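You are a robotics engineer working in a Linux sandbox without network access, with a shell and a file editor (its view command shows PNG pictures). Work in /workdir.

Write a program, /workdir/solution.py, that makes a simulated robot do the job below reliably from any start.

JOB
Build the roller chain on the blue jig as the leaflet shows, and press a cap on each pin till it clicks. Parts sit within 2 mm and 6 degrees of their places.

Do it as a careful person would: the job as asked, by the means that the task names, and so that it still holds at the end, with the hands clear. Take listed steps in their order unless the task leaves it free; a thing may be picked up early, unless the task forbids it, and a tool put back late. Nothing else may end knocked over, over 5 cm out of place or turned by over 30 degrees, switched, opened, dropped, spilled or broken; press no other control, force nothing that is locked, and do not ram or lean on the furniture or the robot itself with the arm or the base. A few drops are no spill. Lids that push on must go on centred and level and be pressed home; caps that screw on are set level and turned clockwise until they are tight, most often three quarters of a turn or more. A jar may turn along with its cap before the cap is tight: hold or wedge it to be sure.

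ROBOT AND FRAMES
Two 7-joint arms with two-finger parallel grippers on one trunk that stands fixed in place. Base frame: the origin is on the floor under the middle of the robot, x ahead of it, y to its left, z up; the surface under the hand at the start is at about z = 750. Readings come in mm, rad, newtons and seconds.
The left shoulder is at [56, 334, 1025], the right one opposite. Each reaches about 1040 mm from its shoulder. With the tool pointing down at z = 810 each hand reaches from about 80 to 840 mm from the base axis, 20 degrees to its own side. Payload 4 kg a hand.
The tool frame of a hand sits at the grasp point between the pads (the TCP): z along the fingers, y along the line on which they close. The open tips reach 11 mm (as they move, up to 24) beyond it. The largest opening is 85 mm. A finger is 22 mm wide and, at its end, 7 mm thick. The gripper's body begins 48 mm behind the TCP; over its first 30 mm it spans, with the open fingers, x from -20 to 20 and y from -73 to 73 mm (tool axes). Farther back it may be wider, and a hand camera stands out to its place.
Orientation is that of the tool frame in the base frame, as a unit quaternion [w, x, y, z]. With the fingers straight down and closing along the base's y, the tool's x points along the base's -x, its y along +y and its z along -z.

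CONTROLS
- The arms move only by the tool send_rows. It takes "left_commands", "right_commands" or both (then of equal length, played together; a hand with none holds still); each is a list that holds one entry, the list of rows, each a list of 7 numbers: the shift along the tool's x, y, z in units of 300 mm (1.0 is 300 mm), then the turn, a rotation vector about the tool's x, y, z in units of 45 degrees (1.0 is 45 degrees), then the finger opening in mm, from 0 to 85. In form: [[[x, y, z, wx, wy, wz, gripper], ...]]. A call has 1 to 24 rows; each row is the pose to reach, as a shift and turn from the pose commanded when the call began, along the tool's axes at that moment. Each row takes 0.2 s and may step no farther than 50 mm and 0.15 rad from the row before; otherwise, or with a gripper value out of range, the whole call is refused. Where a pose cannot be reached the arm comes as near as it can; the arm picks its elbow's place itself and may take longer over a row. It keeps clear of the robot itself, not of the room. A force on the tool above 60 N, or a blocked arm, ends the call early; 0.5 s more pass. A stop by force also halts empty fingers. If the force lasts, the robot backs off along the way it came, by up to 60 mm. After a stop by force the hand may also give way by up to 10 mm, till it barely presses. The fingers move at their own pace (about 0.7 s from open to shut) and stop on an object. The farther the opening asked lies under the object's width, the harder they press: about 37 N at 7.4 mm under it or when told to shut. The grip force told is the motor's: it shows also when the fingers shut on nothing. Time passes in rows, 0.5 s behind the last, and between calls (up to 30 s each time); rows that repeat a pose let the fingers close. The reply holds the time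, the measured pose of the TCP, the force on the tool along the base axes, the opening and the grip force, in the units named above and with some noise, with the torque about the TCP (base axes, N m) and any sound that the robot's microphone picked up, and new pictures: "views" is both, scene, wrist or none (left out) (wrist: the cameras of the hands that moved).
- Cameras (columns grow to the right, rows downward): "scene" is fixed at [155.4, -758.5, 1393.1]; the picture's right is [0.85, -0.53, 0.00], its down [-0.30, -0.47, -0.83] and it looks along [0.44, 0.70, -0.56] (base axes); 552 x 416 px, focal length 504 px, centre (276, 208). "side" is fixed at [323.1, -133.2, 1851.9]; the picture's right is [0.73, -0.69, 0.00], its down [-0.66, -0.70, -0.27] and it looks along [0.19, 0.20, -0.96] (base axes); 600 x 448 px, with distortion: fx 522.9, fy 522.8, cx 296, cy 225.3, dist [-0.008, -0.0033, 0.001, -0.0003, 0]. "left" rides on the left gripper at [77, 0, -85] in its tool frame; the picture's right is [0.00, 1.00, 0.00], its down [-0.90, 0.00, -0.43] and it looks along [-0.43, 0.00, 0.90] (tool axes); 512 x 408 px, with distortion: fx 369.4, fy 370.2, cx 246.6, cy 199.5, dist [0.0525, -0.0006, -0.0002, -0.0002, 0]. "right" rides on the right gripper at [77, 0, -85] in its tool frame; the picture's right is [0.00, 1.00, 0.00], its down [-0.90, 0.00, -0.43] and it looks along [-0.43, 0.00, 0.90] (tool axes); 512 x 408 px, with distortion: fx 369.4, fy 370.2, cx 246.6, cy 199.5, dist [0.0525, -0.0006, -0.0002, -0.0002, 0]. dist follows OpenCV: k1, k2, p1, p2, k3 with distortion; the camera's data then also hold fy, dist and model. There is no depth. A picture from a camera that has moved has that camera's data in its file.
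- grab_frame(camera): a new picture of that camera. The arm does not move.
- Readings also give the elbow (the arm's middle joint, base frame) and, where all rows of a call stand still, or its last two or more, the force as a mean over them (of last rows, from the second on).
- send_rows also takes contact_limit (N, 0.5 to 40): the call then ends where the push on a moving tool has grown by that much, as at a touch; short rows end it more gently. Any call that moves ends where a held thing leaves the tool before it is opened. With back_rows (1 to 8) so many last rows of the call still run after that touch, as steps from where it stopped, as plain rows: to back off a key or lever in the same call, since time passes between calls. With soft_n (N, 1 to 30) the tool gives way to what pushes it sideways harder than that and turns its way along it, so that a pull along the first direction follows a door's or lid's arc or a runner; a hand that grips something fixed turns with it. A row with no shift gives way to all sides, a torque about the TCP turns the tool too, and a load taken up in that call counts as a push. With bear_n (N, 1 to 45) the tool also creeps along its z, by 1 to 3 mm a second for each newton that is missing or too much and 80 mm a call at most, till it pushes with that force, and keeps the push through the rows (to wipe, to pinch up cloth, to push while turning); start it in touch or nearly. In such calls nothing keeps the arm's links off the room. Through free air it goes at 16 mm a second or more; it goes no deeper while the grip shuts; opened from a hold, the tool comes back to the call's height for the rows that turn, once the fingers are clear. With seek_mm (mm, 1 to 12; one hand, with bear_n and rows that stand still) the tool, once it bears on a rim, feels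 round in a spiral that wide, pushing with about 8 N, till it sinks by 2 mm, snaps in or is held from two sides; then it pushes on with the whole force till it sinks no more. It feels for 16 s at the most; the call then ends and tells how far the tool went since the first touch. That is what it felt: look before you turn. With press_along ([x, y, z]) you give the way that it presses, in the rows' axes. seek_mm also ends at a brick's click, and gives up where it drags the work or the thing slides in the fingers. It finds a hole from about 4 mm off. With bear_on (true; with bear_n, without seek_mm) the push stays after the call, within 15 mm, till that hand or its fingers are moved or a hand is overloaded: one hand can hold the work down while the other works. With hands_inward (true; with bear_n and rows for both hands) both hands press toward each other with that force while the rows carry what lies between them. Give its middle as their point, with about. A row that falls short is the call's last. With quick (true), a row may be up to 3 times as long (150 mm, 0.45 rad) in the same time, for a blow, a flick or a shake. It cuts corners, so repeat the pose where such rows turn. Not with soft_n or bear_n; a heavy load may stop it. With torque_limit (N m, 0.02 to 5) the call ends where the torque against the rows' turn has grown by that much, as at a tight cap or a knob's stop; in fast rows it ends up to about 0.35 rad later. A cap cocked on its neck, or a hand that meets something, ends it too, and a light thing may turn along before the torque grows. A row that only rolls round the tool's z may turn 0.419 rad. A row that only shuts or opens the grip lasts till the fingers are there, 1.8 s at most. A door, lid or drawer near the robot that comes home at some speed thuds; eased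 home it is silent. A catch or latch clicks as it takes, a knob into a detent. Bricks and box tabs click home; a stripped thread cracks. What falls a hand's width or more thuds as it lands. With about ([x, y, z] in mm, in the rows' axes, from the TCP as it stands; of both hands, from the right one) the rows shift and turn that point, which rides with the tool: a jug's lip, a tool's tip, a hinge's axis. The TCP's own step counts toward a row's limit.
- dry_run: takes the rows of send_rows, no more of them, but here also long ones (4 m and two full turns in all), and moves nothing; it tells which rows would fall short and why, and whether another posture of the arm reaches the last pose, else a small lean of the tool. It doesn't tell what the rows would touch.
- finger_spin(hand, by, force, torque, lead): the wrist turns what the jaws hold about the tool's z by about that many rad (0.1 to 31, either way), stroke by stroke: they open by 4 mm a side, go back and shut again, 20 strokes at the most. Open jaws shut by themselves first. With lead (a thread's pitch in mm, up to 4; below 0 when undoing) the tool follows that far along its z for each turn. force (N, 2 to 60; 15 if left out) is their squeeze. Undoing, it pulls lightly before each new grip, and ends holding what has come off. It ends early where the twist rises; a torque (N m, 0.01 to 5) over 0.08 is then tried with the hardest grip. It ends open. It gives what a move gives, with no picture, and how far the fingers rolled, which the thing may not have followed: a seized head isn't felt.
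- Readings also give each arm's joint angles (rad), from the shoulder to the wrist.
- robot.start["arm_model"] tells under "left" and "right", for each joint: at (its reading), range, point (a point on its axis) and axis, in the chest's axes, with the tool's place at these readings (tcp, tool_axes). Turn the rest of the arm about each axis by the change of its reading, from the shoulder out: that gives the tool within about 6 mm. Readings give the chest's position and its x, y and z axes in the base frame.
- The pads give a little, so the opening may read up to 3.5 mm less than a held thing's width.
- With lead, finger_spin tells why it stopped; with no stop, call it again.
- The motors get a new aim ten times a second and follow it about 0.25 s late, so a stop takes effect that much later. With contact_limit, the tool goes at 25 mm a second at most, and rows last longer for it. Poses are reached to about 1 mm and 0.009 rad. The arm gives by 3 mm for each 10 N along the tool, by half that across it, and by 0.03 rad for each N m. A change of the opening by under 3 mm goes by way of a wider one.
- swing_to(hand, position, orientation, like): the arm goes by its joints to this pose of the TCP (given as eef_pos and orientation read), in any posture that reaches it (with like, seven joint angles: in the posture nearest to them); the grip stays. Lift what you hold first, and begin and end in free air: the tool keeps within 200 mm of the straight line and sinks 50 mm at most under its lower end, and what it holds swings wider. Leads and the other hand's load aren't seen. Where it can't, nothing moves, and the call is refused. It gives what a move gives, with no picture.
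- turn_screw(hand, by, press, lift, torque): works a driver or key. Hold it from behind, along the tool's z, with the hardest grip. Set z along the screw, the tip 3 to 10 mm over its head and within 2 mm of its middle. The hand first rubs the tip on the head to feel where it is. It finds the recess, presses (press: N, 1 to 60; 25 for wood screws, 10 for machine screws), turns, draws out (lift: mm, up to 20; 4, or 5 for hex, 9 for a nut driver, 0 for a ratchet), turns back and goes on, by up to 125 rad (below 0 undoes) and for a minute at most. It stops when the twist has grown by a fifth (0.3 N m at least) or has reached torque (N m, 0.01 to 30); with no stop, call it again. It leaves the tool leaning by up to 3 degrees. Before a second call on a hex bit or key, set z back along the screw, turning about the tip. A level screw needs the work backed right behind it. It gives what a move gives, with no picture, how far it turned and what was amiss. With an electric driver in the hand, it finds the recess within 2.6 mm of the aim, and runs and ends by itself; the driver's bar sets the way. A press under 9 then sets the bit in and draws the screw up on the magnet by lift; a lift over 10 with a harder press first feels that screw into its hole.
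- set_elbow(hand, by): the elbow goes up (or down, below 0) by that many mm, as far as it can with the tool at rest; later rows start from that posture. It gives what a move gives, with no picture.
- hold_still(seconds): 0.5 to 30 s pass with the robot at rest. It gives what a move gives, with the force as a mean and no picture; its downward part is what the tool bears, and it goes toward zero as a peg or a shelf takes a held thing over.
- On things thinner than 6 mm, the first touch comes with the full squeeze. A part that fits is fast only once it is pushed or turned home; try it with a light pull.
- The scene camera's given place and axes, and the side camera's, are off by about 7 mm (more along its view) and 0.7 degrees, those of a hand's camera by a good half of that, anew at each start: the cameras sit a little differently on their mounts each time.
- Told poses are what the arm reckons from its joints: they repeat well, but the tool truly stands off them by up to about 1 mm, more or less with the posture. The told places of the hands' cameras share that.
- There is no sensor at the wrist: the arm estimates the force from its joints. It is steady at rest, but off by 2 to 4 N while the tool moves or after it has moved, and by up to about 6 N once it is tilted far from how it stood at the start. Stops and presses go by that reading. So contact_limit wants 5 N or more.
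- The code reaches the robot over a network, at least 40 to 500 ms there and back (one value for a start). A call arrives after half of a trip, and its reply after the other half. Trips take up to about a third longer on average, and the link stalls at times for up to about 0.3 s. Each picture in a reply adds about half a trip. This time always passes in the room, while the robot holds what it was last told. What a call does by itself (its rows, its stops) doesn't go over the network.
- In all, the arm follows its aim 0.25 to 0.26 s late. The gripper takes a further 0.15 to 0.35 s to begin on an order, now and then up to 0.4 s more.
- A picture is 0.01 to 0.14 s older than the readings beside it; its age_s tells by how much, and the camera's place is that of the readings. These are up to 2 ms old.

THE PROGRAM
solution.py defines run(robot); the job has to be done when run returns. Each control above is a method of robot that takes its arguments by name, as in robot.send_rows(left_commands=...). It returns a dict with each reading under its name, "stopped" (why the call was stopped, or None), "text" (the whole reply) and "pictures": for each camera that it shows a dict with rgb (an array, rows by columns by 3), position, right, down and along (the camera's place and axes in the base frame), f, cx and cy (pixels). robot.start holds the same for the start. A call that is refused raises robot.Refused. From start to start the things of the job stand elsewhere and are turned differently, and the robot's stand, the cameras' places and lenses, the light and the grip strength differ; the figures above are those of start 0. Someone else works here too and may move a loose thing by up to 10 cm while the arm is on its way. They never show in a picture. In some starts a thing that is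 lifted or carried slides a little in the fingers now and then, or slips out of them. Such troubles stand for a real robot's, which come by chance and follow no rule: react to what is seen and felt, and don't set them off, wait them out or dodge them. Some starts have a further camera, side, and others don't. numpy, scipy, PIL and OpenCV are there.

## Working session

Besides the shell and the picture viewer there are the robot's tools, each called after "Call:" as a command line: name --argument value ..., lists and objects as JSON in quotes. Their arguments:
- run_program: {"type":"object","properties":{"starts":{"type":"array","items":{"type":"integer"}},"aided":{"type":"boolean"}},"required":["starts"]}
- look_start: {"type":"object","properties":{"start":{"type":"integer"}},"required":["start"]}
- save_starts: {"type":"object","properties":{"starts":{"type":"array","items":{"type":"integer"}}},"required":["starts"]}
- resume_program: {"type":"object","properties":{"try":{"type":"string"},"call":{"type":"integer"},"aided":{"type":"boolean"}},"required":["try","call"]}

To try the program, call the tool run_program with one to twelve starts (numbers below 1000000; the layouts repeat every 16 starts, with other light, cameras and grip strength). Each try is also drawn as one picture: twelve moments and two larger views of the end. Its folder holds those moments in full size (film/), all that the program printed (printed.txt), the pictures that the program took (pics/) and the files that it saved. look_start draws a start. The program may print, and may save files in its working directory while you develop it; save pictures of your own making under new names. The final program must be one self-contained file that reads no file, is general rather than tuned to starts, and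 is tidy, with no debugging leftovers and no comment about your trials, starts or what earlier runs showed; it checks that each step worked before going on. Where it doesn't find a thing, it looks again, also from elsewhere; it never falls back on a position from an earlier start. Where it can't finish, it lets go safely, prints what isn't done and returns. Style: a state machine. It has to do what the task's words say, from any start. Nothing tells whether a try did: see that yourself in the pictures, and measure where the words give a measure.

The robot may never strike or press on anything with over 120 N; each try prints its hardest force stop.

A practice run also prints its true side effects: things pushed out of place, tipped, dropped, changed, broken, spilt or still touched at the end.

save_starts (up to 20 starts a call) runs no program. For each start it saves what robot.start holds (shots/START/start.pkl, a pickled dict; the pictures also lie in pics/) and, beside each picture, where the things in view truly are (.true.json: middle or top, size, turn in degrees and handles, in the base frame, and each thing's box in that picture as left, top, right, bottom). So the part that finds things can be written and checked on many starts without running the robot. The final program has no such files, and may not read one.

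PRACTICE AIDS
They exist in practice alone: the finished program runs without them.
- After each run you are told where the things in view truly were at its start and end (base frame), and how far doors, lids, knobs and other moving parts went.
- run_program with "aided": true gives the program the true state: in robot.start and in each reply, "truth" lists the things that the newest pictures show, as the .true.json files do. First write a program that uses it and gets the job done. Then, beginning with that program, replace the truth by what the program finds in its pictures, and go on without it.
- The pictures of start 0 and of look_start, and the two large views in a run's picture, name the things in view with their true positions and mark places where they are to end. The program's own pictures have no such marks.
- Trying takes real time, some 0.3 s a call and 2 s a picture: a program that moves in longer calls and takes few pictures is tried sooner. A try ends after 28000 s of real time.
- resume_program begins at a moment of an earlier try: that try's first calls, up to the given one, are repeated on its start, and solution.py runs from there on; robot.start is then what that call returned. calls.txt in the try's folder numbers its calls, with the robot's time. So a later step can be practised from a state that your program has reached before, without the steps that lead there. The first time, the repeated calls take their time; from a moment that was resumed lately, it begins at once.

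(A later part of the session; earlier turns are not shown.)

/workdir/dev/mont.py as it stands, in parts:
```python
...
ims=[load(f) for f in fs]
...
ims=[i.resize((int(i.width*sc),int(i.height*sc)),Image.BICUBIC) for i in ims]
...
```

```bash
cd /workdir/runs/004_start0; cut -c1-250 printed.txt | head -38
```

```text
t=1.5 left [ 400.4  450.1 1099.8] err [ 0.4  0.1 -0.2] [-0.004 -0.006  0.   ] F [0.4, 0.3, -0.2] op 85.2 gf 0.1 stop None 
t=3.6 right [599.7 -89.7 859.6] err [-0.3  0.3 -0.4] [0.    0.006 0.002] F [0.5, -1.1, 0.4] op 85.2 gf 0.1 stop None 
t=4.7 right [599.8 -90.  860.4] err [-0.2  0.   0.4] [0.    0.002 0.   ] F [0.8, -0.2, 0.1] op 85.2 gf 0.1 stop None 
t=5.8 right [599.8 -90.  860.3] err [-0.2  0.   0.3] [0.    0.002 0.   ] F [1.0, -0.3, 0.3] op 85.2 gf 0.0 stop None 
t=6.8 right [599.8 -90.  860.3] err [-0.2  0.   0.3] [0.    0.002 0.   ] F [0.8, 0.2, -0.1] op 85.2 gf 0.0 stop None 
t=8.6 right [599.8 -90.  860.3] err [-0.2  0.   0.3] [0.    0.002 0.   ] F [0.4, 0.3, 0.0] op 85.2 gf 0.1 stop None 
t=9.7 right [599.8 -90.  860.3] err [-0.4  0.   0.3] [0.    0.002 0.   ] F [0.0, 0.0, 0.3] op 85.2 gf 0.0 stop None 
t=10.7 right [601.  -89.7 860.2] err [0.6 0.3 0.2] [0.    0.002 0.   ] F [0.0, 0.9, 1.5] op 85.2 gf 0.1 stop None 
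t=11.8 right [601.1 -89.7 860.2] err [0.5 0.3 0.2] [0.    0.002 0.   ] F [0.0, 0.5, 1.5] op 85.2 gf 0.1 stop None 
t=12.8 right [601.1 -89.7 860.2] err [0.3 0.3 0.2] [0.    0.002 0.   ] F [-0.2, 0.3, 1.5] op 85.2 gf 0.0 stop None 
t=13.9 right [601.1 -89.7 860.2] err [0.5 0.3 0.2] [0.    0.002 0.   ] F [0.0, 0.2, 1.5] op 85.2 gf 0.0 stop None 
t=14.9 right [601.1 -89.7 860.2] err [0.7 0.3 0.2] [0.    0.002 0.   ] F [0.4, 0.1, 1.1] op 85.2 gf 0.1 stop None 
t=16.0 right [601.1 -89.7 860.2] err [0.9 0.3 0.2] [0.    0.002 0.   ] F [0.5, 0.0, 1.1] op 85.2 gf 0.1 stop None 
t=17.0 right [600.5 -89.9 860.3] err [0.5 0.1 0.3] [0.    0.002 0.   ] F [-0.3, -0.7, 0.2] op 85.2 gf 0.1 stop None 
t=18.1 right [600.3 -89.8 859.8] err [ 0.3 -0.3 -0.2] [0.    0.002 0.   ] F [-0.5, -0.8, -0.5] op 85.2 gf 0.0 stop None 
t=19.1 right [599.8 -88.3 860.1] err [-0.2  0.7  0.1] [0.    0.002 0.   ] F [0.5, -0.5, -0.3] op 85.2 gf 0.0 stop None 
t=20.1 right [599.8 -88.4 860. ] err [-0.2  0.1  0. ] [0.    0.002 0.   ] F [0.0, 0.0, -0.3] op 85.2 gf 0.0 stop None 
t=21.2 right [600.2 -87.7 860. ] err [0.2 0.3 0. ] [0.    0.002 0.   ] F [0.2, -0.3, 0.6] op 85.2 gf 0.0 stop None 
t=22.2 right [600.3 -87.6 857.5] err [ 0.3  0.4 -0.5] [0.    0.002 0.   ] F [0.7, -0.8, 0.7] op 85.2 gf 0.0 stop None 
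t=23.3 right [600.4 -87.8 855.6] err [ 0.4  0.2 -0.4] [0.    0.002 0.   ] F [0.0, -0.8, 1.2] op 85.2 gf 0.1 stop None 
t=24.3 right [600.4 -88.  853.7] err [ 0.4  0.  -0.3] [0.    0.002 0.   ] F [0.1, -1.7, 1.3] op 85.2 gf 0.0 stop None 
t=25.4 right [600.3 -87.8 851.6] err [ 0.3  0.2 -0.4] [0.    0.002 0.   ] F [-0.4, -1.3, 2.5] op 85.2 gf 0.0 stop None 
t=27.0 right [600.1 -88.  861.8] err [ 0.1  0.  -0.2] [0.    0.002 0.   ] F [-1.5, -0.2, 1.1] op 85.2 gf 0.1 stop None 
t=28.6 right [599.8 -88.  871.7] err [-0.2  0.  -0.3] [0.    0.002 0.   ] F [-1.0, 0.7, 1.3] op 85.2 gf 0.0 stop None 
t=30.3 right [600.2 -87.7 882.1] err [0.2 0.3 0.1] [0.    0.002 0.   ] F [-0.5, -0.8, -0.1] op 85.2 gf 0.1 stop None 
t=33.2 right [600.5 -87.7 872. ] err [0.5 0.3 0. ] [0.    0.002 0.   ] F [-0.9, -0.7, 1.4] op 85.2 gf 0.0 stop None 
t=36.0 right [600.4 -88.1 861.9] err [ 0.4 -0.1 -0.1] [0.    0.002 0.   ] F [-1.4, -1.1, -0.2] op 85.2 gf 0.0 stop None 
t=38.8 right [600.2 -87.3 852. ] err [0.2 0.7 0. ] [0.    0.002 0.   ] F [-0.7, -0.9, 0.6] op 85.2 gf 0.1 stop None 
t=39.8 right [600.2 -87.5 846.4] err [ 0.2  0.5 -0.6] [0.    0.002 0.   ] F [-1.1, -0.1, 1.3] op 85.2 gf 0.0 stop None 
t=40.9 right [600.3 -88.  841.9] err [ 0.3  0.  -0.1] [0.    0.002 0.   ] F [-0.3, -0.3, 1.6] op 85.2 gf 0.1 stop None 
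right hand would fall short: row 2 (row 2: joint 4 at its end (1 is at the shoulder); short by 138.0 mm and 0.0 rad; no clear posture reaches the last pose from here)
t=42.3 right [599.5 -99.7 830.3] err [-0.5  0.3  0.3] [0.002 0.002 0.002] F [0.4, 0.1, 1.5] op 85.2 gf 0.0 stop None 
t=44.8 right [ 600.5 -100.1  830.3] err [ 0.5 -0.1  0.3] [ 0.002  0.001 -0.001] F [-0.8, -0.3, 0.5] op 85.2 gf 0.1 stop None 
t=47.3 right [ 600.4 -100.1  829.5] err [ 0.4 -0.1 -0.5] [ 0.001 -0.004 -0.328] F [-0.4, -0.6, 0.3] op 85.2 gf 0.1 stop None ['right hand out of reach, approached as far as the arm can: row 3 (row 3: joint 7 at its end (1 is at the shoulder); short b
t=51.8 right [600.3 -99.6 829.8] err [ 0.3  0.4 -0.2] [-0.001  0.003 -0.327] F [0.7, 0.2, 1.1] op 85.2 gf 0.1 stop None 
t=54.1 right [600.4 -99.9 829.7] err [ 0.4  0.1 -0.3] [-0.     0.003 -0.336] F [-1.3, -0.6, 0.8] op 85.2 gf 0.0 stop None 
t=57.7 right [ 600.  -100.4  829.5] err [ 0.  -0.4 -0.5] [-0.004 -0.001 -0.326] F [2.2, 0.2, -1.5] op 85.2 gf 0.1 stop None 
t=60.4 right [600.5 -99.3 829.9] err [ 0.5  0.7 -0.1] [ 0.003  0.004 -0.329] F [-1.3, 0.3, 2.1] op 85.2 gf 0.0 stop None 
```

View /workdir/runs/004_start0/film.png

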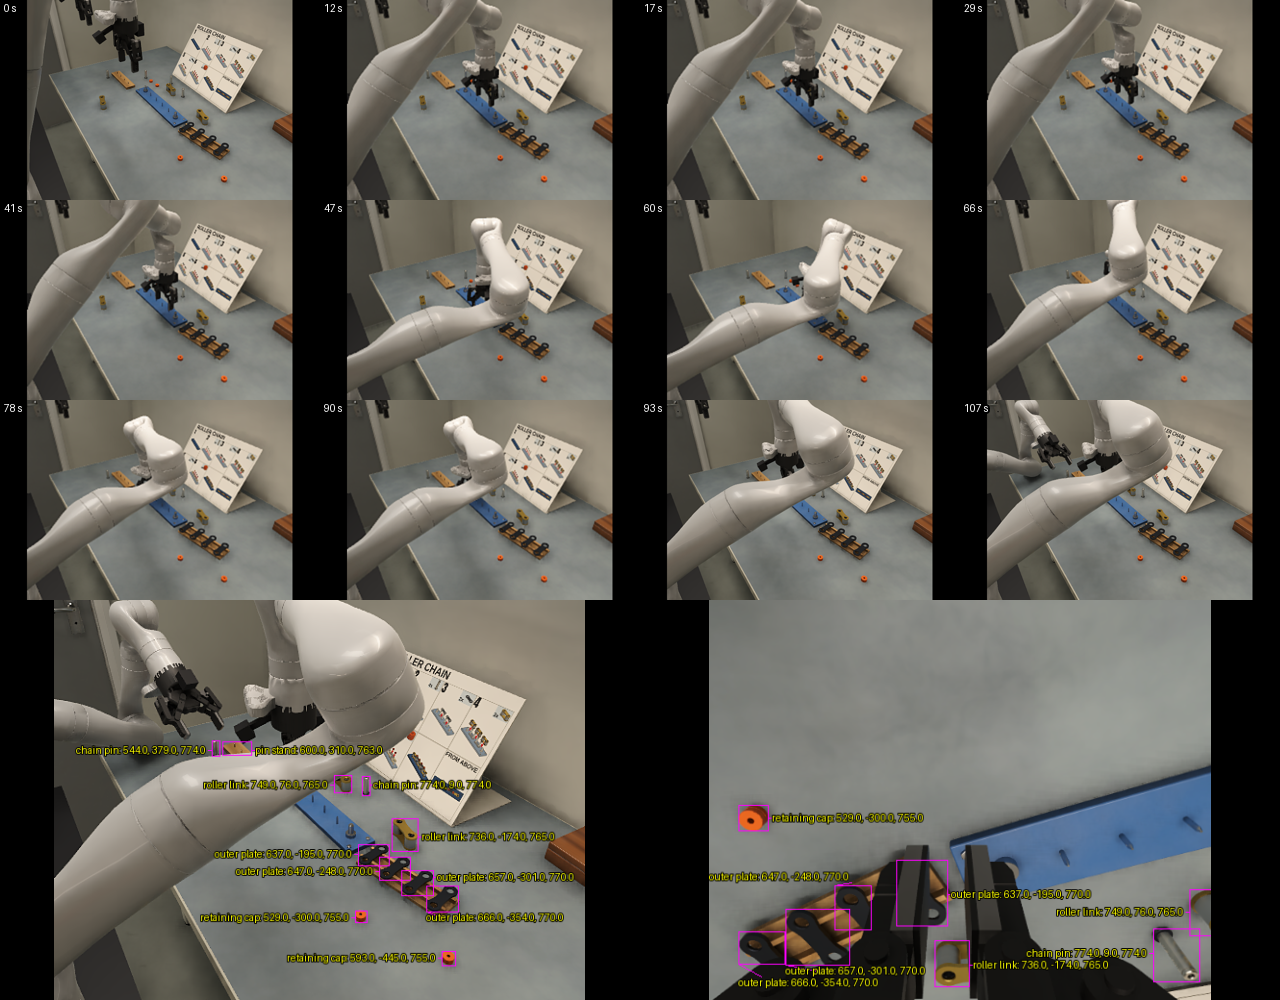

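```bash
cd /workdir; cat > dev/crop.py <<'E'
import sys,pickle
from PIL import Image
import numpy as np
def load(f):
    if f.endswith('.pkl'): return Image.fromarray(pickle.load(open(f,'rb'))['rgb'])
    return Image.open(f).convert('RGB')
out=sys.argv[1]; cols=int(sys.argv[2]); S=int(sys.argv[3]); ims=[]
for a in sys.argv[4:]:
    f,x,y,r=a.split(','); x,y,r=int(x),int(y),int(r)
    im=load(f).crop((x-r,y-r,x+r,y+r)).resize((S,S),Image.BICUBIC)
    ims.append(Image.fromarray((255*(np.asarray(im)/255.)**0.7).astype(np.uint8)))
W=Image.new('RGB',(S*cols,S*((len(ims)+cols-1)//cols)))
for k,i in enumerate(ims): W.paste(i,((k%cols)*S,(k//cols)*S))
W.save(out)
E
R=runs/003_start0; python3 dev/crop.py pics/a.png 3 440 $R/006_jig.pkl,190,285,50 $R/006_jig.pkl,296,283,30 $R/011_pin.pkl,470,225,45 $R/009_cap.pkl,242,276,45 $R/010_link.pkl,185,220,55 $R/007_plates.pkl,240,155,50;  R=runs/004_start0; python3 dev/mont.py pics/b.png 4 0.75 $R/00[1-9]*.pkl $R/01*.pkl
```

```text
(no output)
```

View /workdir/pics/a.png

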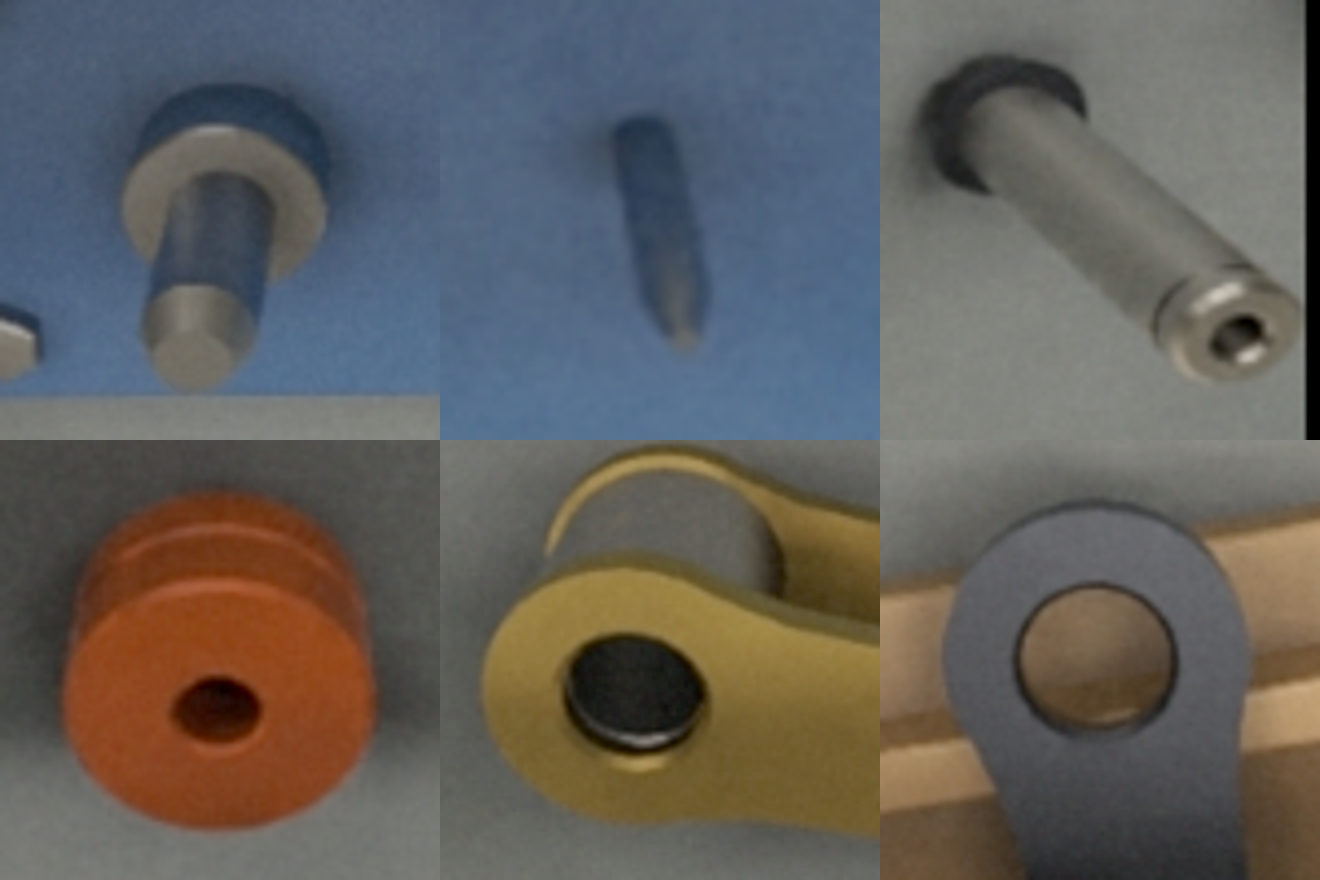

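View /workdir/pics/b.png

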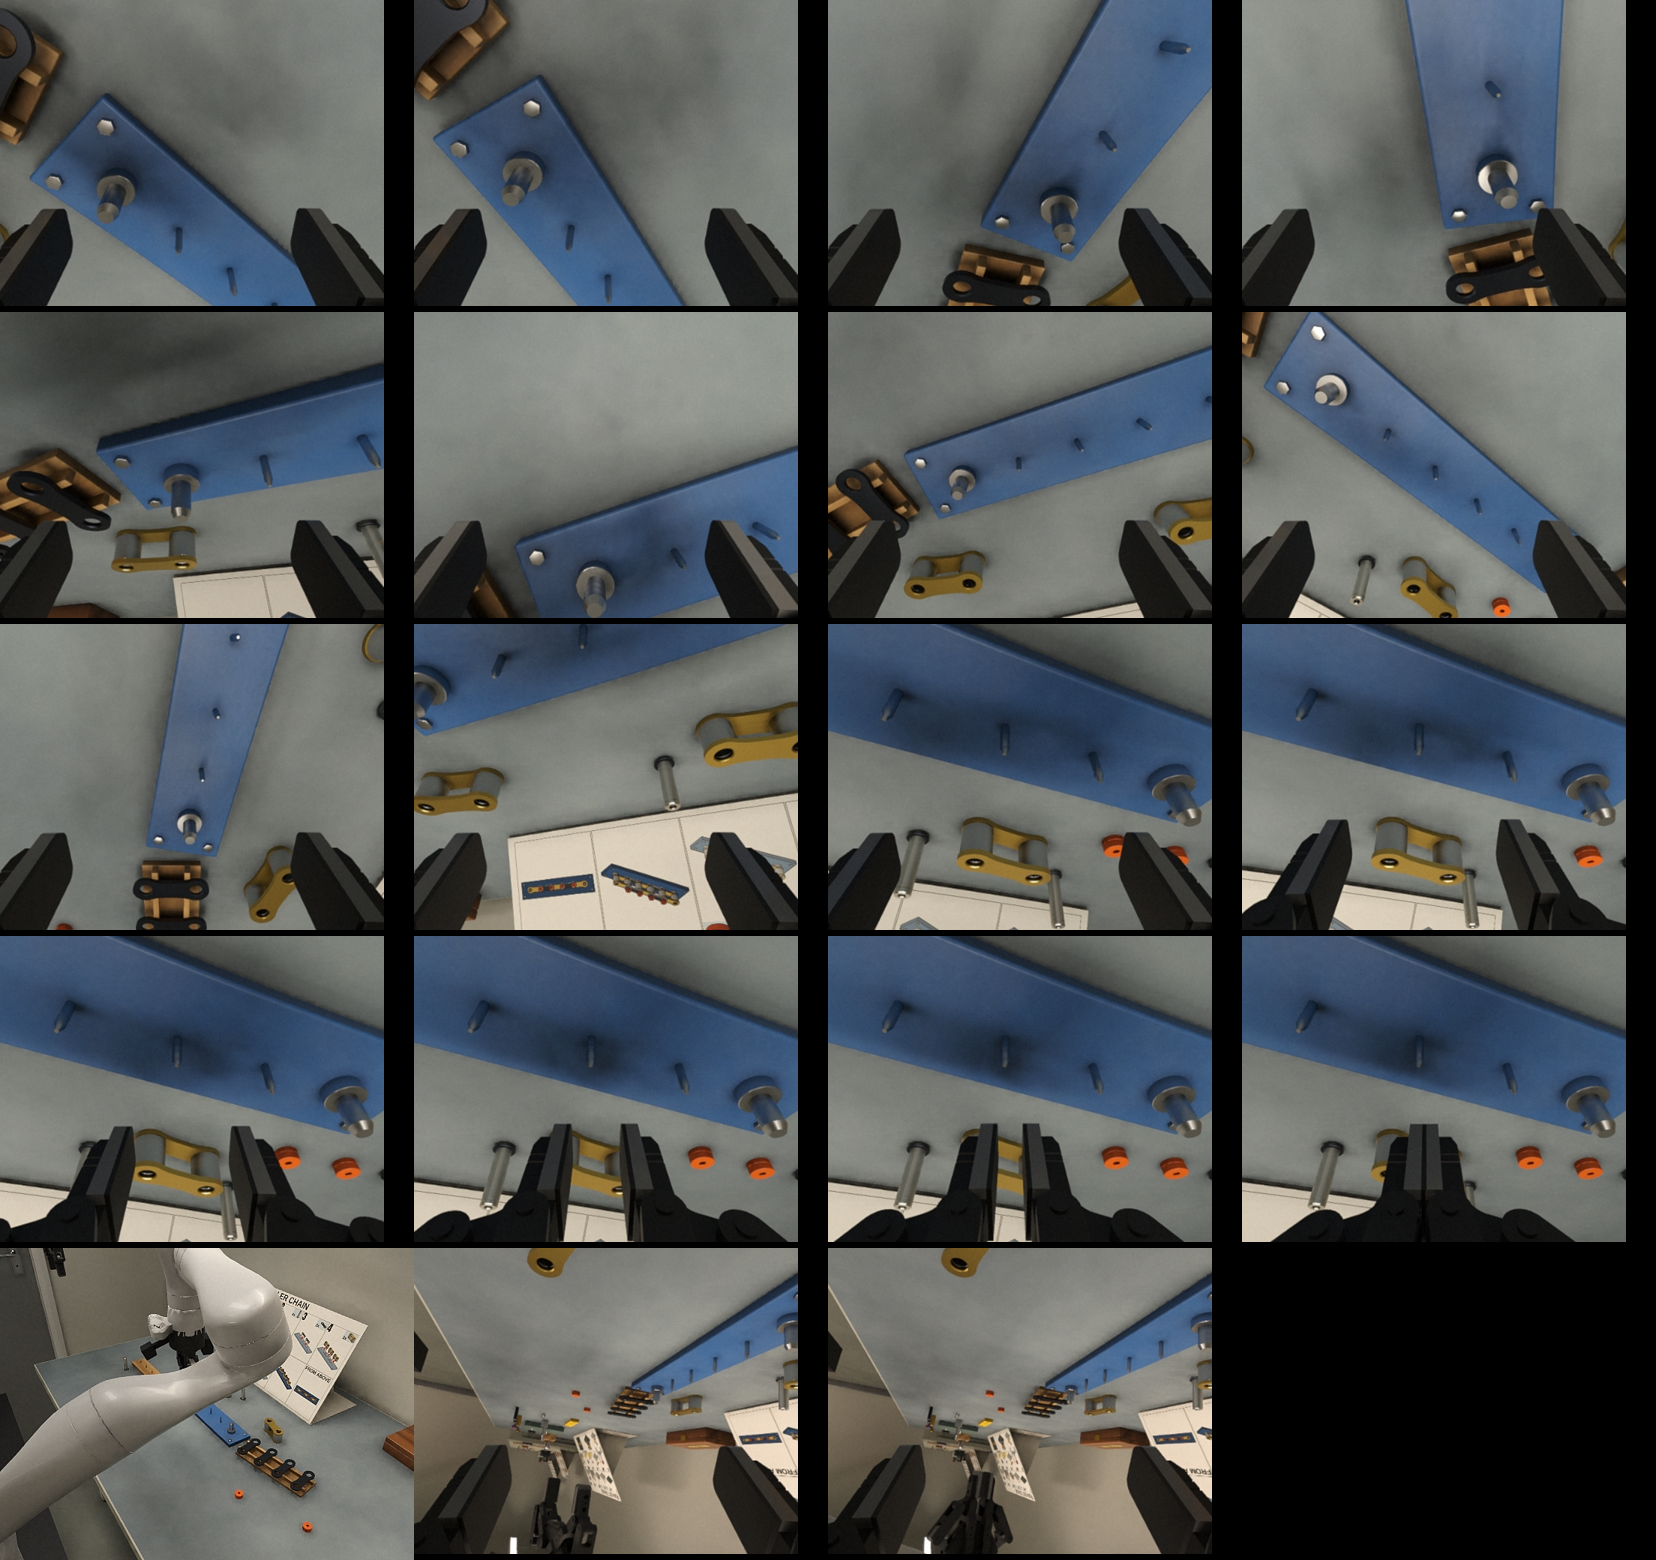

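```bash
cd /workdir; cat > dev/v0.py <<'E'
import numpy as np, pickle, glob, cv2
from scipy.spatial.transform import Rotation as Rot
from scipy import ndimage as ndi
from scipy.optimize import least_squares
from PIL import Image
np.set_printoptions(suppress=True,precision=3,linewidth=200)
class View:
    def __init__(s,d,corr=np.zeros(6)):
        s.d=d; s.rgb=d['rgb']; s.p0=np.array(d['position'],float)
        M=np.array([d['right'],d['down'],d['along']],float).T
        u,_,vt=np.linalg.svd(M); s.R0=u@vt
        s.f=np.array([d['f'],d.get('fy',d['f'])]); s.c=np.array([d['cx'],d['cy']]); s.k=np.array(d.get('dist',np.zeros(5)),float)
        s.set(corr)
    def set(s,corr):
        s.p=s.p0+s.R0@corr[:3]; s.R=s.R0@Rot.from_rotvec(corr[3:6]).as_matrix()
        s.fs=1+(corr[6] if len(corr)>6 else 0)
    def proj(s,P):
        Q=(np.asarray(P,float)-s.p)@s.R; x=Q[...,0]/Q[...,2]; y=Q[...,1]/Q[...,2]; r=x*x+y*y; k=s.k
        g=1+k[0]*r+k[1]*r*r+k[4]*r**3
        return np.stack([x*g+2*k[2]*x*y+k[3]*(r+2*x*x),y*g+k[2]*(r+2*y*y)+2*k[3]*x*y],-1)*s.f*s.fs+s.c
    def rect(s,x0,x1,y0,y1,z,res):
        X,Y=np.meshgrid(np.arange(x0,x1,res),np.arange(y0,y1,res),indexing='ij')
        uv=s.proj(np.stack([X,Y,0*X+z],-1)).astype(np.float32)
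        return cv2.remap(s.rgb,uv[...,0],uv[...,1],cv2.INTER_CUBIC)
def load(f,corr=np.zeros(6)): return View(pickle.load(open(f,'rb')),corr)
E
cat > dev/m1.py <<'E'
from v0 import *
v=load('../runs/003_start0/004_jig.pkl')
im=v.rect(540,660,-180,200,762,0.25).copy()
for y in range(-180,200,10): cv2.line(im,((y+180)*4,0),((y+180)*4,12 if y%50 else 30),(255,255,0),1)
for x in range(540,660,10): cv2.line(im,(0,(x-540)*4),(12 if x%50 else 30,(x-540)*4),(255,255,0),1)
Image.fromarray(im).save('../pics/a.png')
E
cd dev; python3 m1.py
```

```text
(no output)
```

View /workdir/pics/a.png

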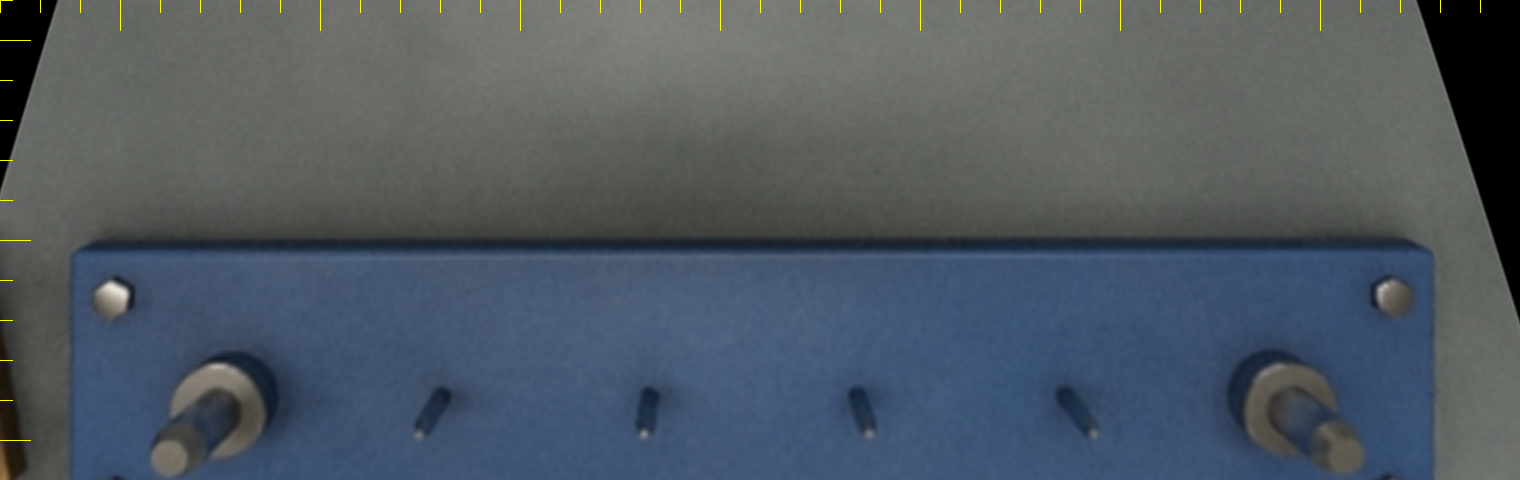

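```bash
cd /workdir; cat > dev/v1.py <<'E'
from v0 import *
def ring(x,y,z,r,n=24,side=1):
    a=(np.arange(n)+.5)*2*np.pi/n; c,s=np.cos(a),np.sin(a); o=0*a
    return np.c_[x+r*c,y+r*s,o+z],np.c_[-s,c,o],side*np.c_[c,s,o]
def seg(a,b,out,n):
    a,b=np.array(a,float),np.array(b,float); t=(np.arange(n)+.5)[:,None]/n
    return a+t*(b-a),np.tile((b-a)/np.linalg.norm(b-a),(n,1)),np.tile(np.array(out,float),(n,1))
def tube(eye,x,y,z0,z1,r,n=8,r1=None):
    d=eye[:2]-[x,y]; D=np.linalg.norm(d); a=np.arctan2(d[1],d[0]); b=np.arccos(min(1,r/D)); o=[]
    if r1 is None: r1=r
    for t in(a+b,a-b):
        c,s=np.cos(t),np.sin(t); o.append(seg([x+r*c,y+r*s,z0],[x+r1*c,y+r1*s,z1],[c,s,0],n))
    return cat(o)
def cat(l): return tuple(np.concatenate(k) for k in zip(*l))
def blocked(P,eye,cyls=(),boxes=()):
    D=eye-P; hit=np.zeros(len(P),bool); D=np.where(abs(D)<1e-9,1e-9,D)
    for x,y,z0,z1,r in cyls:
        q=P[:,:2]-[x,y]; a=(D[:,:2]**2).sum(1); b=(q*D[:,:2]).sum(1); disc=b*b-a*((q*q).sum(1)-r*r); s=np.sqrt(np.maximum(disc,0))
        ta,tb=(z0-P[:,2])/D[:,2],(z1-P[:,2])/D[:,2]
        lo=np.maximum(np.maximum((-b-s)/a,np.minimum(ta,tb)),0); hi=np.minimum(np.minimum((-b+s)/a,np.maximum(ta,tb)),1)
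        hit|=(disc>0)&(lo<hi)
    for l,h in boxes:
        ta,tb=(np.array(l)-P)/D,(np.array(h)-P)/D
        hit|=np.maximum(np.minimum(ta,tb).max(1),0)<np.minimum(np.maximum(ta,tb).min(1),1)
    return hit
def feat(v):
    if not hasattr(v,'F'): v.F=cv2.GaussianBlur(v.rgb.astype(np.float32),(0,0),0.7)
    return v.F
def sample(img,uv):
    sh=uv.shape[:-1]; u=uv.reshape(-1,2)
    return np.stack([ndi.map_coordinates(img[...,c],[u[:,1],u[:,0]],order=1,mode='nearest') for c in range(img.shape[2])],-1).reshape(*sh,-1)
def image_edges(v,P,T,N):
    uv=v.proj(P); t=v.proj(P+.1*T)-uv; t/=np.linalg.norm(t,axis=1)[:,None]+1e-12
    n=np.c_[t[:,1],-t[:,0]]; n*=np.where(((v.proj(P+.1*N)-uv)*n).sum(1)<0,-1,1)[:,None]
    return uv,t,n
def search(v,uv,t,n,W,chan=None):
    s=np.arange(-W-1,W+1.01,.5)
    pts=uv[:,None,None]+s[None,:,None,None]*n[:,None,None]+np.array([-1.,0,1])[None,None,:,None]*t[:,None,None]
    pr=sample(feat(v),pts).mean(2); g=pr[:,2:]-pr[:,:-2]; s=s[1:-1]
    m=np.linalg.norm(g,axis=2) if chan is None else -(g@np.array(chan,float))
    pk=(m[:,1:-1]>=m[:,:-2])&(m[:,1:-1]>m[:,2:])
    sc=np.where(pk,m[:,1:-1]*np.exp(-.5*(s[1:-1]/W)**2),-1); i=sc.argmax(1)+1; k=np.arange(len(uv))
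    a,b,c=m[k,i-1],m[k,i],m[k,i+1]
    off=s[i]+.25*(a-c)/np.minimum(a-2*b+c,-1e-6)
    return off,np.where(sc.max(1)>0,b,0)
def tip(w): return 11+np.sqrt(57.5**2-(37-(85.4-w)/2)**2)-44
def finger_hide(v,P):
    h=v.d['cam'] if 'cam' in v.d else 'right'; p,R=v.d[h+'_pose']; w=v.d[h+'_opening']/2; z=tip(2*w); bx=[]
    for s in(-1,1):
        for x,y0,y1,z0,z1 in((13,-2,10,-40,2),(16,0,16,-60,-10),(22,0,40,-80,-25)):
            ys=sorted([s*(w+y0),s*(w+y1)]); bx.append(([-x,ys[0],z+z0],[x,ys[1],z+z1]))
    return blocked((P-p)@R,(v.p-p)@R,boxes=bx)
def pose(x,y,z,yaw): return np.array([x,y,z]),Rot.from_rotvec([0,0,yaw]).as_matrix()
def inside(v,uv,m=5): return (uv[:,0]>m)&(uv[:,1]>m)&(uv[:,0]<v.rgb.shape[1]-m)&(uv[:,1]<v.rgb.shape[0]-m)
def bundle(views,model,x0,setup,Ws,prior=None,thr=3):
    """model(x,i,eye)->list of (name,(P,T,N),chan), cyls, boxes in object frame; setup(x,i)->pose"""
    x=np.array(x0,float)
    def pts(x,i):
        p,R=setup(x,i); v=views[i]; eye=(v.p-p)@R
        groups,cyls,boxes=model(x,eye); return groups,cyls,boxes,p,R,eye
    for W in Ws:
        obs=[]
        for i,v in enumerate(views):
            groups,cyls,boxes,p,R,eye=pts(x,i); o=[]
            for name,(P,T,N),chan in groups:
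                e=(eye-P)/np.linalg.norm(eye-P,axis=1)[:,None]
                ok=~blocked(P+.3*N+.3*e,eye,cyls,boxes); Pw=P@R.T+p
                ok&=~finger_hide(v,Pw)&(((Pw-v.p)@v.R)[:,2]>30)
                uv,t,n=image_edges(v,Pw,T@R.T,N@R.T); ok&=inside(v,uv)
                off,m=search(v,uv,t,n,W,chan); ok&=m>thr
                o.append((ok,uv+off[:,None]*n,n,m/(m+8),np.array([name]*len(P))))
            obs.append(cat(o))
        def res(x,split=False):
            r=[]
            for i,v in enumerate(views):
                groups,_,_,p,R,_=pts(x,i); ok,q,n,w,_=obs[i]
                P=np.concatenate([g[1][0] for g in groups])[ok]
                r.append(((q[ok]-v.proj(P@R.T+p))*n[ok]).sum(1)*(1 if split else w[ok]))
            if split: return r
            if prior is not None: r.append(prior(x))
            return np.concatenate(r)
        x=least_squares(res,x,loss='cauchy',f_scale=max(.25,W/8),x_scale='jac',max_nfev=8).x
    r=res(x,True); names=np.concatenate([o[4][o[0]] for o in obs]); ra=np.concatenate(r)
    print('per view',np.array([np.median(abs(k)) if len(k) else 0 for k in r]))
    for nm in dict.fromkeys(names): k=ra[names==nm]; print(f'  {nm}: n={len(k)} med {np.median(k):.2f} mad {np.median(abs(k)):.2f}')
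    def draw(i,S=3,box=None):
        groups,_,_,p,R,_=pts(x,i); v=views[i]; ok,q,n,w,_=obs[i]
        im=cv2.resize((255*(v.rgb/255.)**.7).astype(np.uint8),None,fx=S,fy=S,interpolation=cv2.INTER_CUBIC)
        P=np.concatenate([g[1][0] for g in groups])[ok]; uv=(v.proj(P@R.T+p)+.5)*S-.5
        for a in uv: cv2.circle(im,(int(a[0]*8),int(a[1]*8)),10,(0,255,0),-1,cv2.LINE_AA,3)
        if box:
            c=np.clip(uv.mean(0).astype(int),box,[im.shape[1]-box,im.shape[0]-box]); im=im[c[1]-box:c[1]+box,c[0]-box:c[0]+box]
        return im
    return x,draw
E
cat > dev/m2.py <<'E'
from v1 import *
fs=sorted(glob.glob('../runs/003_start0/00[4-7]*.pkl'))+sorted(glob.glob('../runs/004_start0/00*.pkl'))+sorted(glob.glob('../runs/004_start0/01[01]*.pkl'))
V=[load(f) for f in fs]
BL=(-1,0,1)
names='L Wd Lb Wb H pitch colr colz postr postz spr bx by bz br'.split()
d0=[167,36,167,36,12,50.8,11,8,5.6,30,2,157,26,3,4.6]
def model(x,eye):
    L,Wd,Lb,Wb,H,pitch,colr,colz,postr,postz,spr,bx,by,bz,br=x[11:26]; g=[]
    for s in(-1,1):
        near=s*eye[1]>Wd
        g.append(('longnear' if near else 'longfar',seg([-160,s*(Wb if near else Wd),-H*near],[160,s*(Wb if near else Wd),-H*near],[0,s,0],60),BL))
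        near=s*eye[0]>L
        g.append(('endnear' if near else 'endfar',seg([s*(Lb if near else L),-30,-H*near],[s*(Lb if near else L),30,-H*near],[s,0,0],16),BL))
    if full:
      for s in(-1,1):
        g.append(('collar',ring(s*2.5*pitch,0,colz,colr,32),(1,0,-1)))
        g.append(('postcone',ring(s*2.5*pitch,0,postz,postr,24),(1,0,-1)))
        for t in(-1,1): g.append(('bolt',ring(s*bx,t*by,bz,br,12),(1,0,-1)))
      for k in(-1.5,-.5,.5,1.5): g.append(('spike',tube(eye,k*pitch,0,2,13,spr,6),(-.5,-.5,-.7)))
    return g,[(s*127,0,0,29,5.3) for s in(-1,1)],[]
def setup(x,i):
    V[i].set(np.r_[x[:6],x[10]]); return pose(x[6],x[7],x[8],x[9])
x=np.r_[0,0,4,0,0,0,640,8,762,np.pi/2,0,d0]
full=False
x,draw=bundle(V,model,x,setup,[20,12,6,3],lambda x:np.r_[(x[11:]-d0)*100,x[10]*1e4,x[:3]/10])
print(x[:11]); full=True
sg=np.ones(15)*.1; sg[5]=1000; sg[4]=100
x,draw=bundle(V,model,x,setup,[4,3,2,2,2],lambda x:np.r_[(x[11:]-d0)*sg,x[10]*10,x[:3]/10])
np.set_printoptions(precision=4); print(x[:11]); print(dict(zip(names,np.round(x[11:],2).tolist())))
np.save('corr0.npy',np.r_[x[:6],x[10]])
Image.fromarray(draw(2)[450:1100]).save('../pics/a.png')
E
cd dev; time python3 m2.py
```

```text
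per view [0.245 2.457 0.289 0.236 0.199 0.852 0.427 0.222 0.351 0.645 0.48  0.243 0.371 0.263 0.087 0.193]
  longfar: n=547 med 0.07 mad 0.24
  endfar: n=168 med 0.06 mad 0.27
  longnear: n=416 med 0.00 mad 0.87
  endnear: n=17 med -1.91 mad 1.91
[  1.051  -1.357  13.381   0.001   0.004   0.001 638.356  12.671 758.739   1.572  -0.   ]
per view [0.314 0.351 0.401 0.759 0.398 0.587 0.473 0.483 0.357 0.724 0.566 0.345 0.636 0.311 0.444 0.326]
  longfar: n=556 med -0.01 mad 0.30
  endfar: n=168 med 0.01 mad 0.25
  longnear: n=282 med 0.01 mad 0.37
  collar: n=382 med 0.07 mad 0.44
  postcone: n=272 med 0.24 mad 0.63
  bolt: n=295 med 0.61 mad 0.65
  spike: n=288 med 0.11 mad 0.93
[  0.7599  -1.5745  13.6887   0.0008   0.0056   0.0001 638.493   12.0346 758.2771   1.5728  -0.0037]
{'L': 166.61, 'Wd': 34.82, 'Lb': 90.23, 'Wb': 32.17, 'H': 12.0, 'pitch': 50.8, 'colr': 11.02, 'colz': 9.18, 'postr': 5.74, 'postz': 28.11, 'spr': 2.16, 'bx': 154.81, 'by': 24.17, 'bz': 3.46, 'br': 4.1}
real	0m9.108s
user	0m10.437s
sys	0m0.353s
```

View /workdir/pics/a.png

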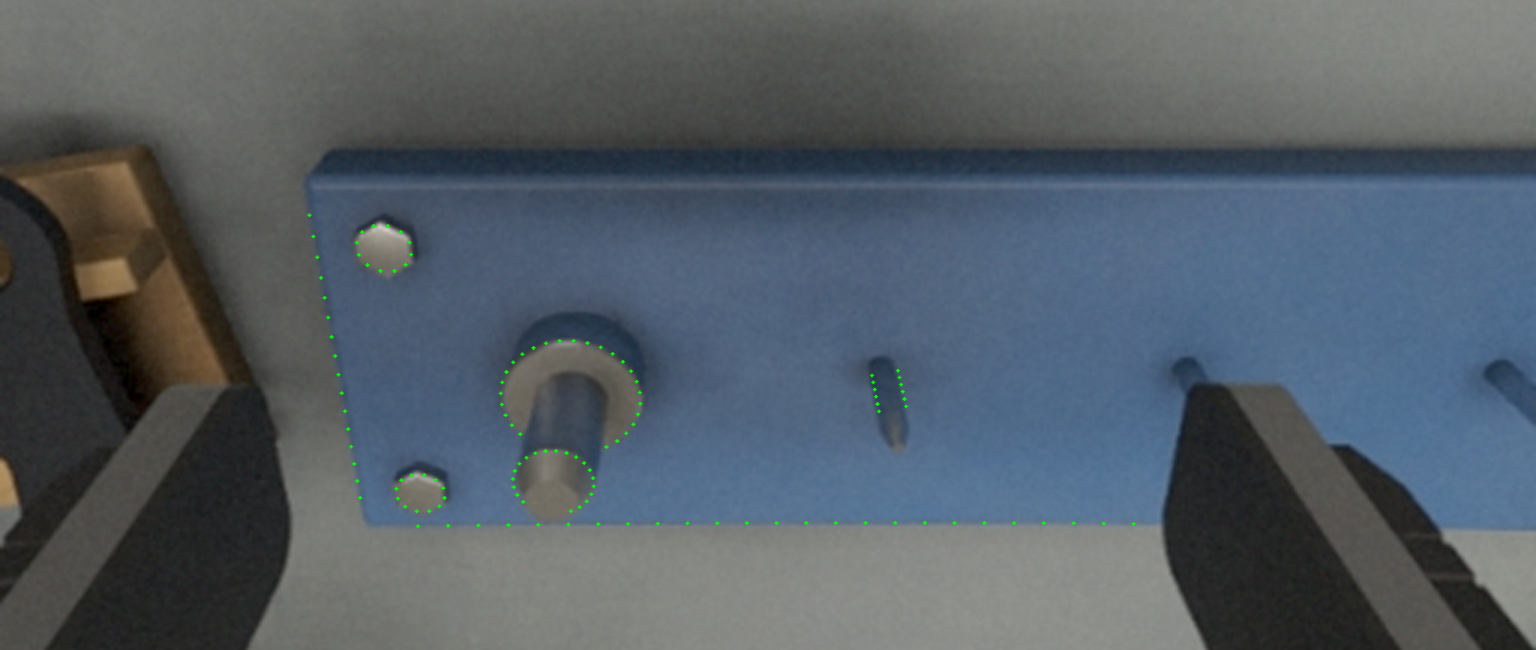

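```bash
cd /workdir; cat > dev/m2.py <<'E'
from v1 import *
import sys
fs=sorted(glob.glob('../runs/003_start0/00[4-6]*.pkl'))+sorted(glob.glob('../runs/004_start0/00*.pkl'))+sorted(glob.glob('../runs/004_start0/01[01]*.pkl'))
V=[load(f) for f in fs]
BL=(-1,0,1); DK=(-.7,-.5,-.3)
names='L Wd Lb Wb H pitch colr colz postr postz spr bx by bz br'.split()
d0=[167,35,167,35,12,50.8,11,9,5.6,28,2,155,24,3.4,4.2]
def model(x,eye):
    L,Wd,Lb,Wb,H,pitch,colr,colz,postr,postz,spr,bx,by,bz,br=x[11:26]; g=[]
    for s in(-1,1):
        near=s*eye[1]>Wd
        g.append(('longnear' if near else 'longfar',seg([-160,s*(Wb if near else Wd),-H*near],[160,s*(Wb if near else Wd),-H*near],[0,s,0],60),DK if near else BL))
        if s*eye[1]>Wd+25: g.append(('longtop',seg([-160,s*Wd,0],[160,s*Wd,0],[0,s,0],60),(.5,.5,.7)))
        near=s*eye[0]>L
        g.append(('endnear' if near else 'endfar',seg([s*(Lb if near else L),-30,-H*near],[s*(Lb if near else L),30,-H*near],[s,0,0],16),DK if near else BL))
    if full:
      for s in(-1,1):
        g.append(('collar',ring(s*2.5*pitch,0,colz,colr,32),(1,0,-1)))
        g.append(('postcone',ring(s*2.5*pitch,0,postz,postr,24),(1,0,-1)))
        for t in(-1,1): g.append(('bolt',ring(s*bx,t*by,bz,br,12),(1,0,-1)))
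      for k in(-1.5,-.5,.5,1.5): g.append(('spike',tube(eye,k*pitch,0,2,13,spr,6),(-.5,-.5,-.7)))
    return g,[(s*127,0,0,29,5.3) for s in(-1,1)],[]
def setup(x,i):
    V[i].set(np.r_[x[:6],x[10]])
    if len(x)>26: V[i].p=V[i].p+x[26+3*i:29+3*i]
    return pose(x[6],x[7],x[8],x[9])
x=np.r_[.7,-1.5,13,0,.005,0,638.5,12,759,np.pi/2,0,d0]
full=True
sg=np.ones(15)*1.; sg[5]=1000; sg[4]=1; sg[2]=100
x,draw=bundle(V,model,x,setup,[6,4,3,2],lambda x:np.r_[(x[11:]-d0)*sg,x[10]*10,x[:3]/10])
np.set_printoptions(precision=4); print(x[:11]); print(dict(zip(names,np.round(x[11:26],2).tolist())))
x=np.r_[x,np.zeros(3*len(V))]
x,draw=bundle(V,model,x,setup,[2,2,2],lambda x:np.r_[(x[11:26]-d0)*sg/3,x[10]*10,x[:3]/10,x[26:]*.3])
print(x[:11]); print(dict(zip(names,np.round(x[11:26],2).tolist()))); print(x[26:].reshape(-1,3).T.round(2))
np.save('corr0.npy',np.r_[x[:6],x[10]])
Image.fromarray(draw(8)[300:950]).save('../pics/a.png')
E
cd dev; time python3 m2.py
```

```text
Traceback (most recent call last):
  File "/workdir/dev/m2.py", line 30, in <module>
    x,draw=bundle(V,model,x,setup,[6,4,3,2],lambda x:np.r_[(x[11:]-d0)*sg,x[10]*10,x[:3]/10])
           ~~~~~~^^^^^^^^^^^^^^^^^^^^^^^^^^^^^^^^^^^^^^^^^^^^^^^^^^^^^^^^^^^^^^^^^^^^^^^^^^^^
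  File "/workdir/dev/v1.py", line 82, in bundle
    x=least_squares(res,x,loss='cauchy',f_scale=max(.25,W/8),x_scale='jac',max_nfev=8).x
      ~~~~~~~~~~~~~^^^^^^^^^^^^^^^^^^^^^^^^^^^^^^^^^^^^^^^^^^^^^^^^^^^^^^^^^^^^^^^^^^^
  File "/workdir/dev/v1.py", line 77, in res
    P=np.concatenate([g[1][0] for g in groups])[ok]
      ~~~~~~~~~~~~~~~~~~~~~~~~~~~~~~~~~~~~~~~~~^^^^
IndexError: boolean index did not match indexed array along axis 0; size of axis is 360 but size of corresponding boolean axis is 420

real	0m1.134s
user	0m1.283s
sys	0m0.097s
```

View /workdir/pics/a.png

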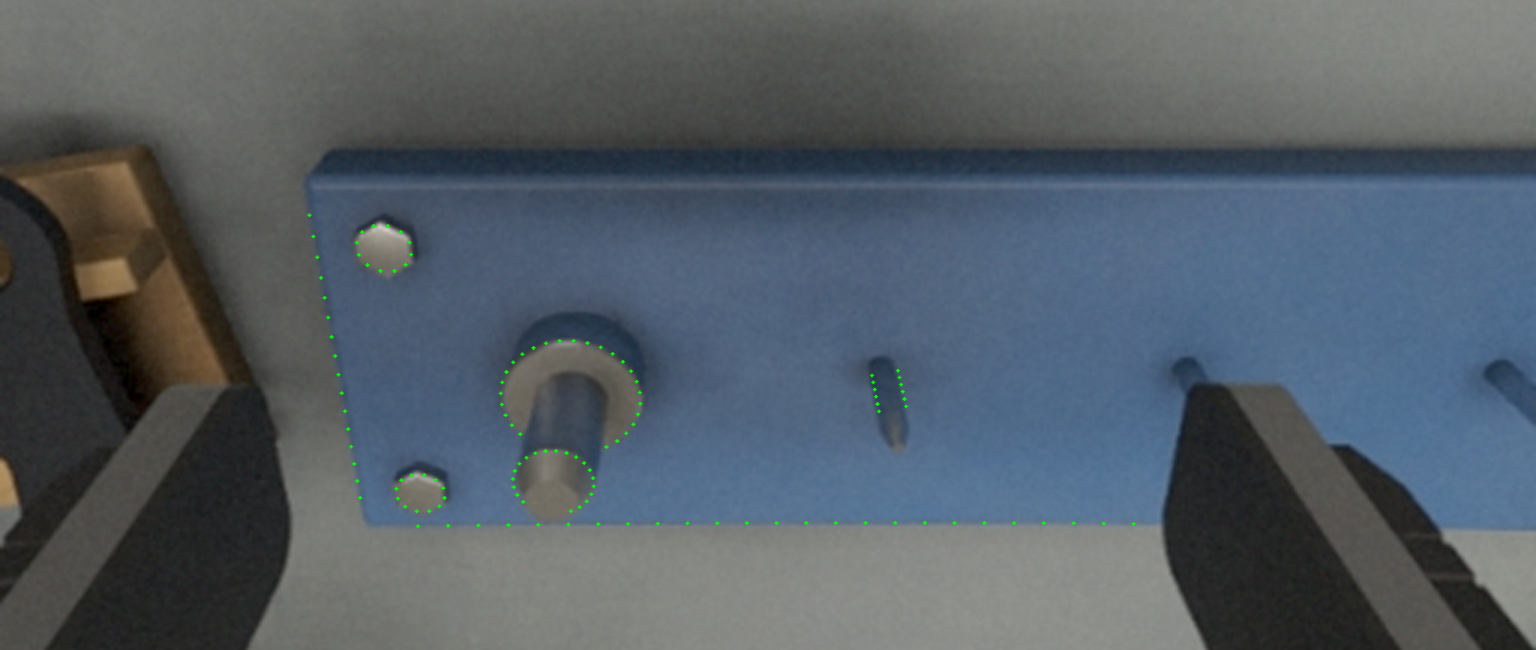

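```bash
cd /workdir/dev; python3 - <<'E'
s=open('v1.py').read()
s=s.replace("""    def pts(x,i):
        p,R=setup(x,i); v=views[i]; eye=(v.p-p)@R
""","""    eyes={}
    def pts(x,i):
        p,R=setup(x,i); v=views[i]; eye=eyes.setdefault(i,(v.p-p)@R)
""").replace("        obs=[]\n","        obs=[]; eyes.clear()\n")
open('v1.py','w').write(s)
s=open('m2.py').read()
s=s.replace("eye[1]>Wd","eye[1]>35").replace("eye[0]>L","eye[0]>167")
open('m2.py','w').write(s)
E
time python3 m2.py
```

```text
per view [0.249 0.336 0.26  0.279 0.328 0.307 0.357 0.683 0.652 0.397 0.272 0.32  0.382 1.262 0.332]
  longfar: n=552 med 0.04 mad 0.34
  endfar: n=186 med -0.00 mad 0.24
  longnear: n=443 med 0.01 mad 0.27
  longtop: n=435 med -0.06 mad 0.31
  collar: n=408 med 0.07 mad 0.43
  postcone: n=222 med -0.03 mad 0.45
  bolt: n=309 med 0.01 mad 0.33
  spike: n=354 med 0.02 mad 0.43
  endnear: n=16 med -1.21 mad 1.27
[ -0.6343  -2.0339  14.9536  -0.0004   0.0123  -0.0009 638.4899  11.736  758.1706   1.5743  -0.0163]
{'L': 166.7, 'Wd': 34.96, 'Lb': 167.0, 'Wb': 35.47, 'H': 9.44, 'pitch': 50.8, 'colr': 11.06, 'colz': 8.97, 'postr': 5.68, 'postz': 27.29, 'spr': 2.29, 'bx': 154.93, 'by': 24.19, 'bz': 3.25, 'br': 4.47}
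per view [0.1167 0.1925 0.172  0.1566 0.1477 0.168  0.1608 0.2536 0.1935 0.1478 0.1036 0.1067 0.1547 0.2012 0.4395]
  longfar: n=559 med 0.02 mad 0.11
  endfar: n=186 med 0.00 mad 0.08
  longnear: n=434 med -0.00 mad 0.14
  longtop: n=435 med -0.06 mad 0.27
  collar: n=433 med 0.02 mad 0.18
  postcone: n=249 med -0.05 mad 0.20
  bolt: n=309 med 0.02 mad 0.19
  spike: n=407 med 0.00 mad 0.12
  endnear: n=16 med 0.62 mad 0.62
[ -0.1005  -1.9401  13.4721   0.0013   0.0066  -0.0048 638.4653  11.5573 757.6237   1.5783  -0.0086]
{'L': 167.24, 'Wd': 35.08, 'Lb': 167.0, 'Wb': 35.51, 'H': 9.86, 'pitch': 50.8, 'colr': 11.13, 'colz': 9.16, 'postr': 5.76, 'postz': 27.7, 'spr': 2.29, 'bx': 155.38, 'by': 24.36, 'bz': 3.33, 'br': 4.5}
[[-0.37 -0.35  0.01  0.06 -0.16 -0.18  0.5   0.83 -0.31  0.44  0.4  -0.59  0.79  0.74 -0.36]
 [ 1.74  1.65  0.11  0.01 -0.11 -0.6  -0.48 -1.14  0.3  -0.33  0.32  0.67  0.19  1.77  3.04]
 [ 1.31  0.54  0.06  0.08  0.37 -0.01  0.08  0.07  0.07 -0.5   0.99  1.14  0.96  1.   -0.12]]
real	0m20.188s
user	0m23.405s
sys	0m0.156s
```

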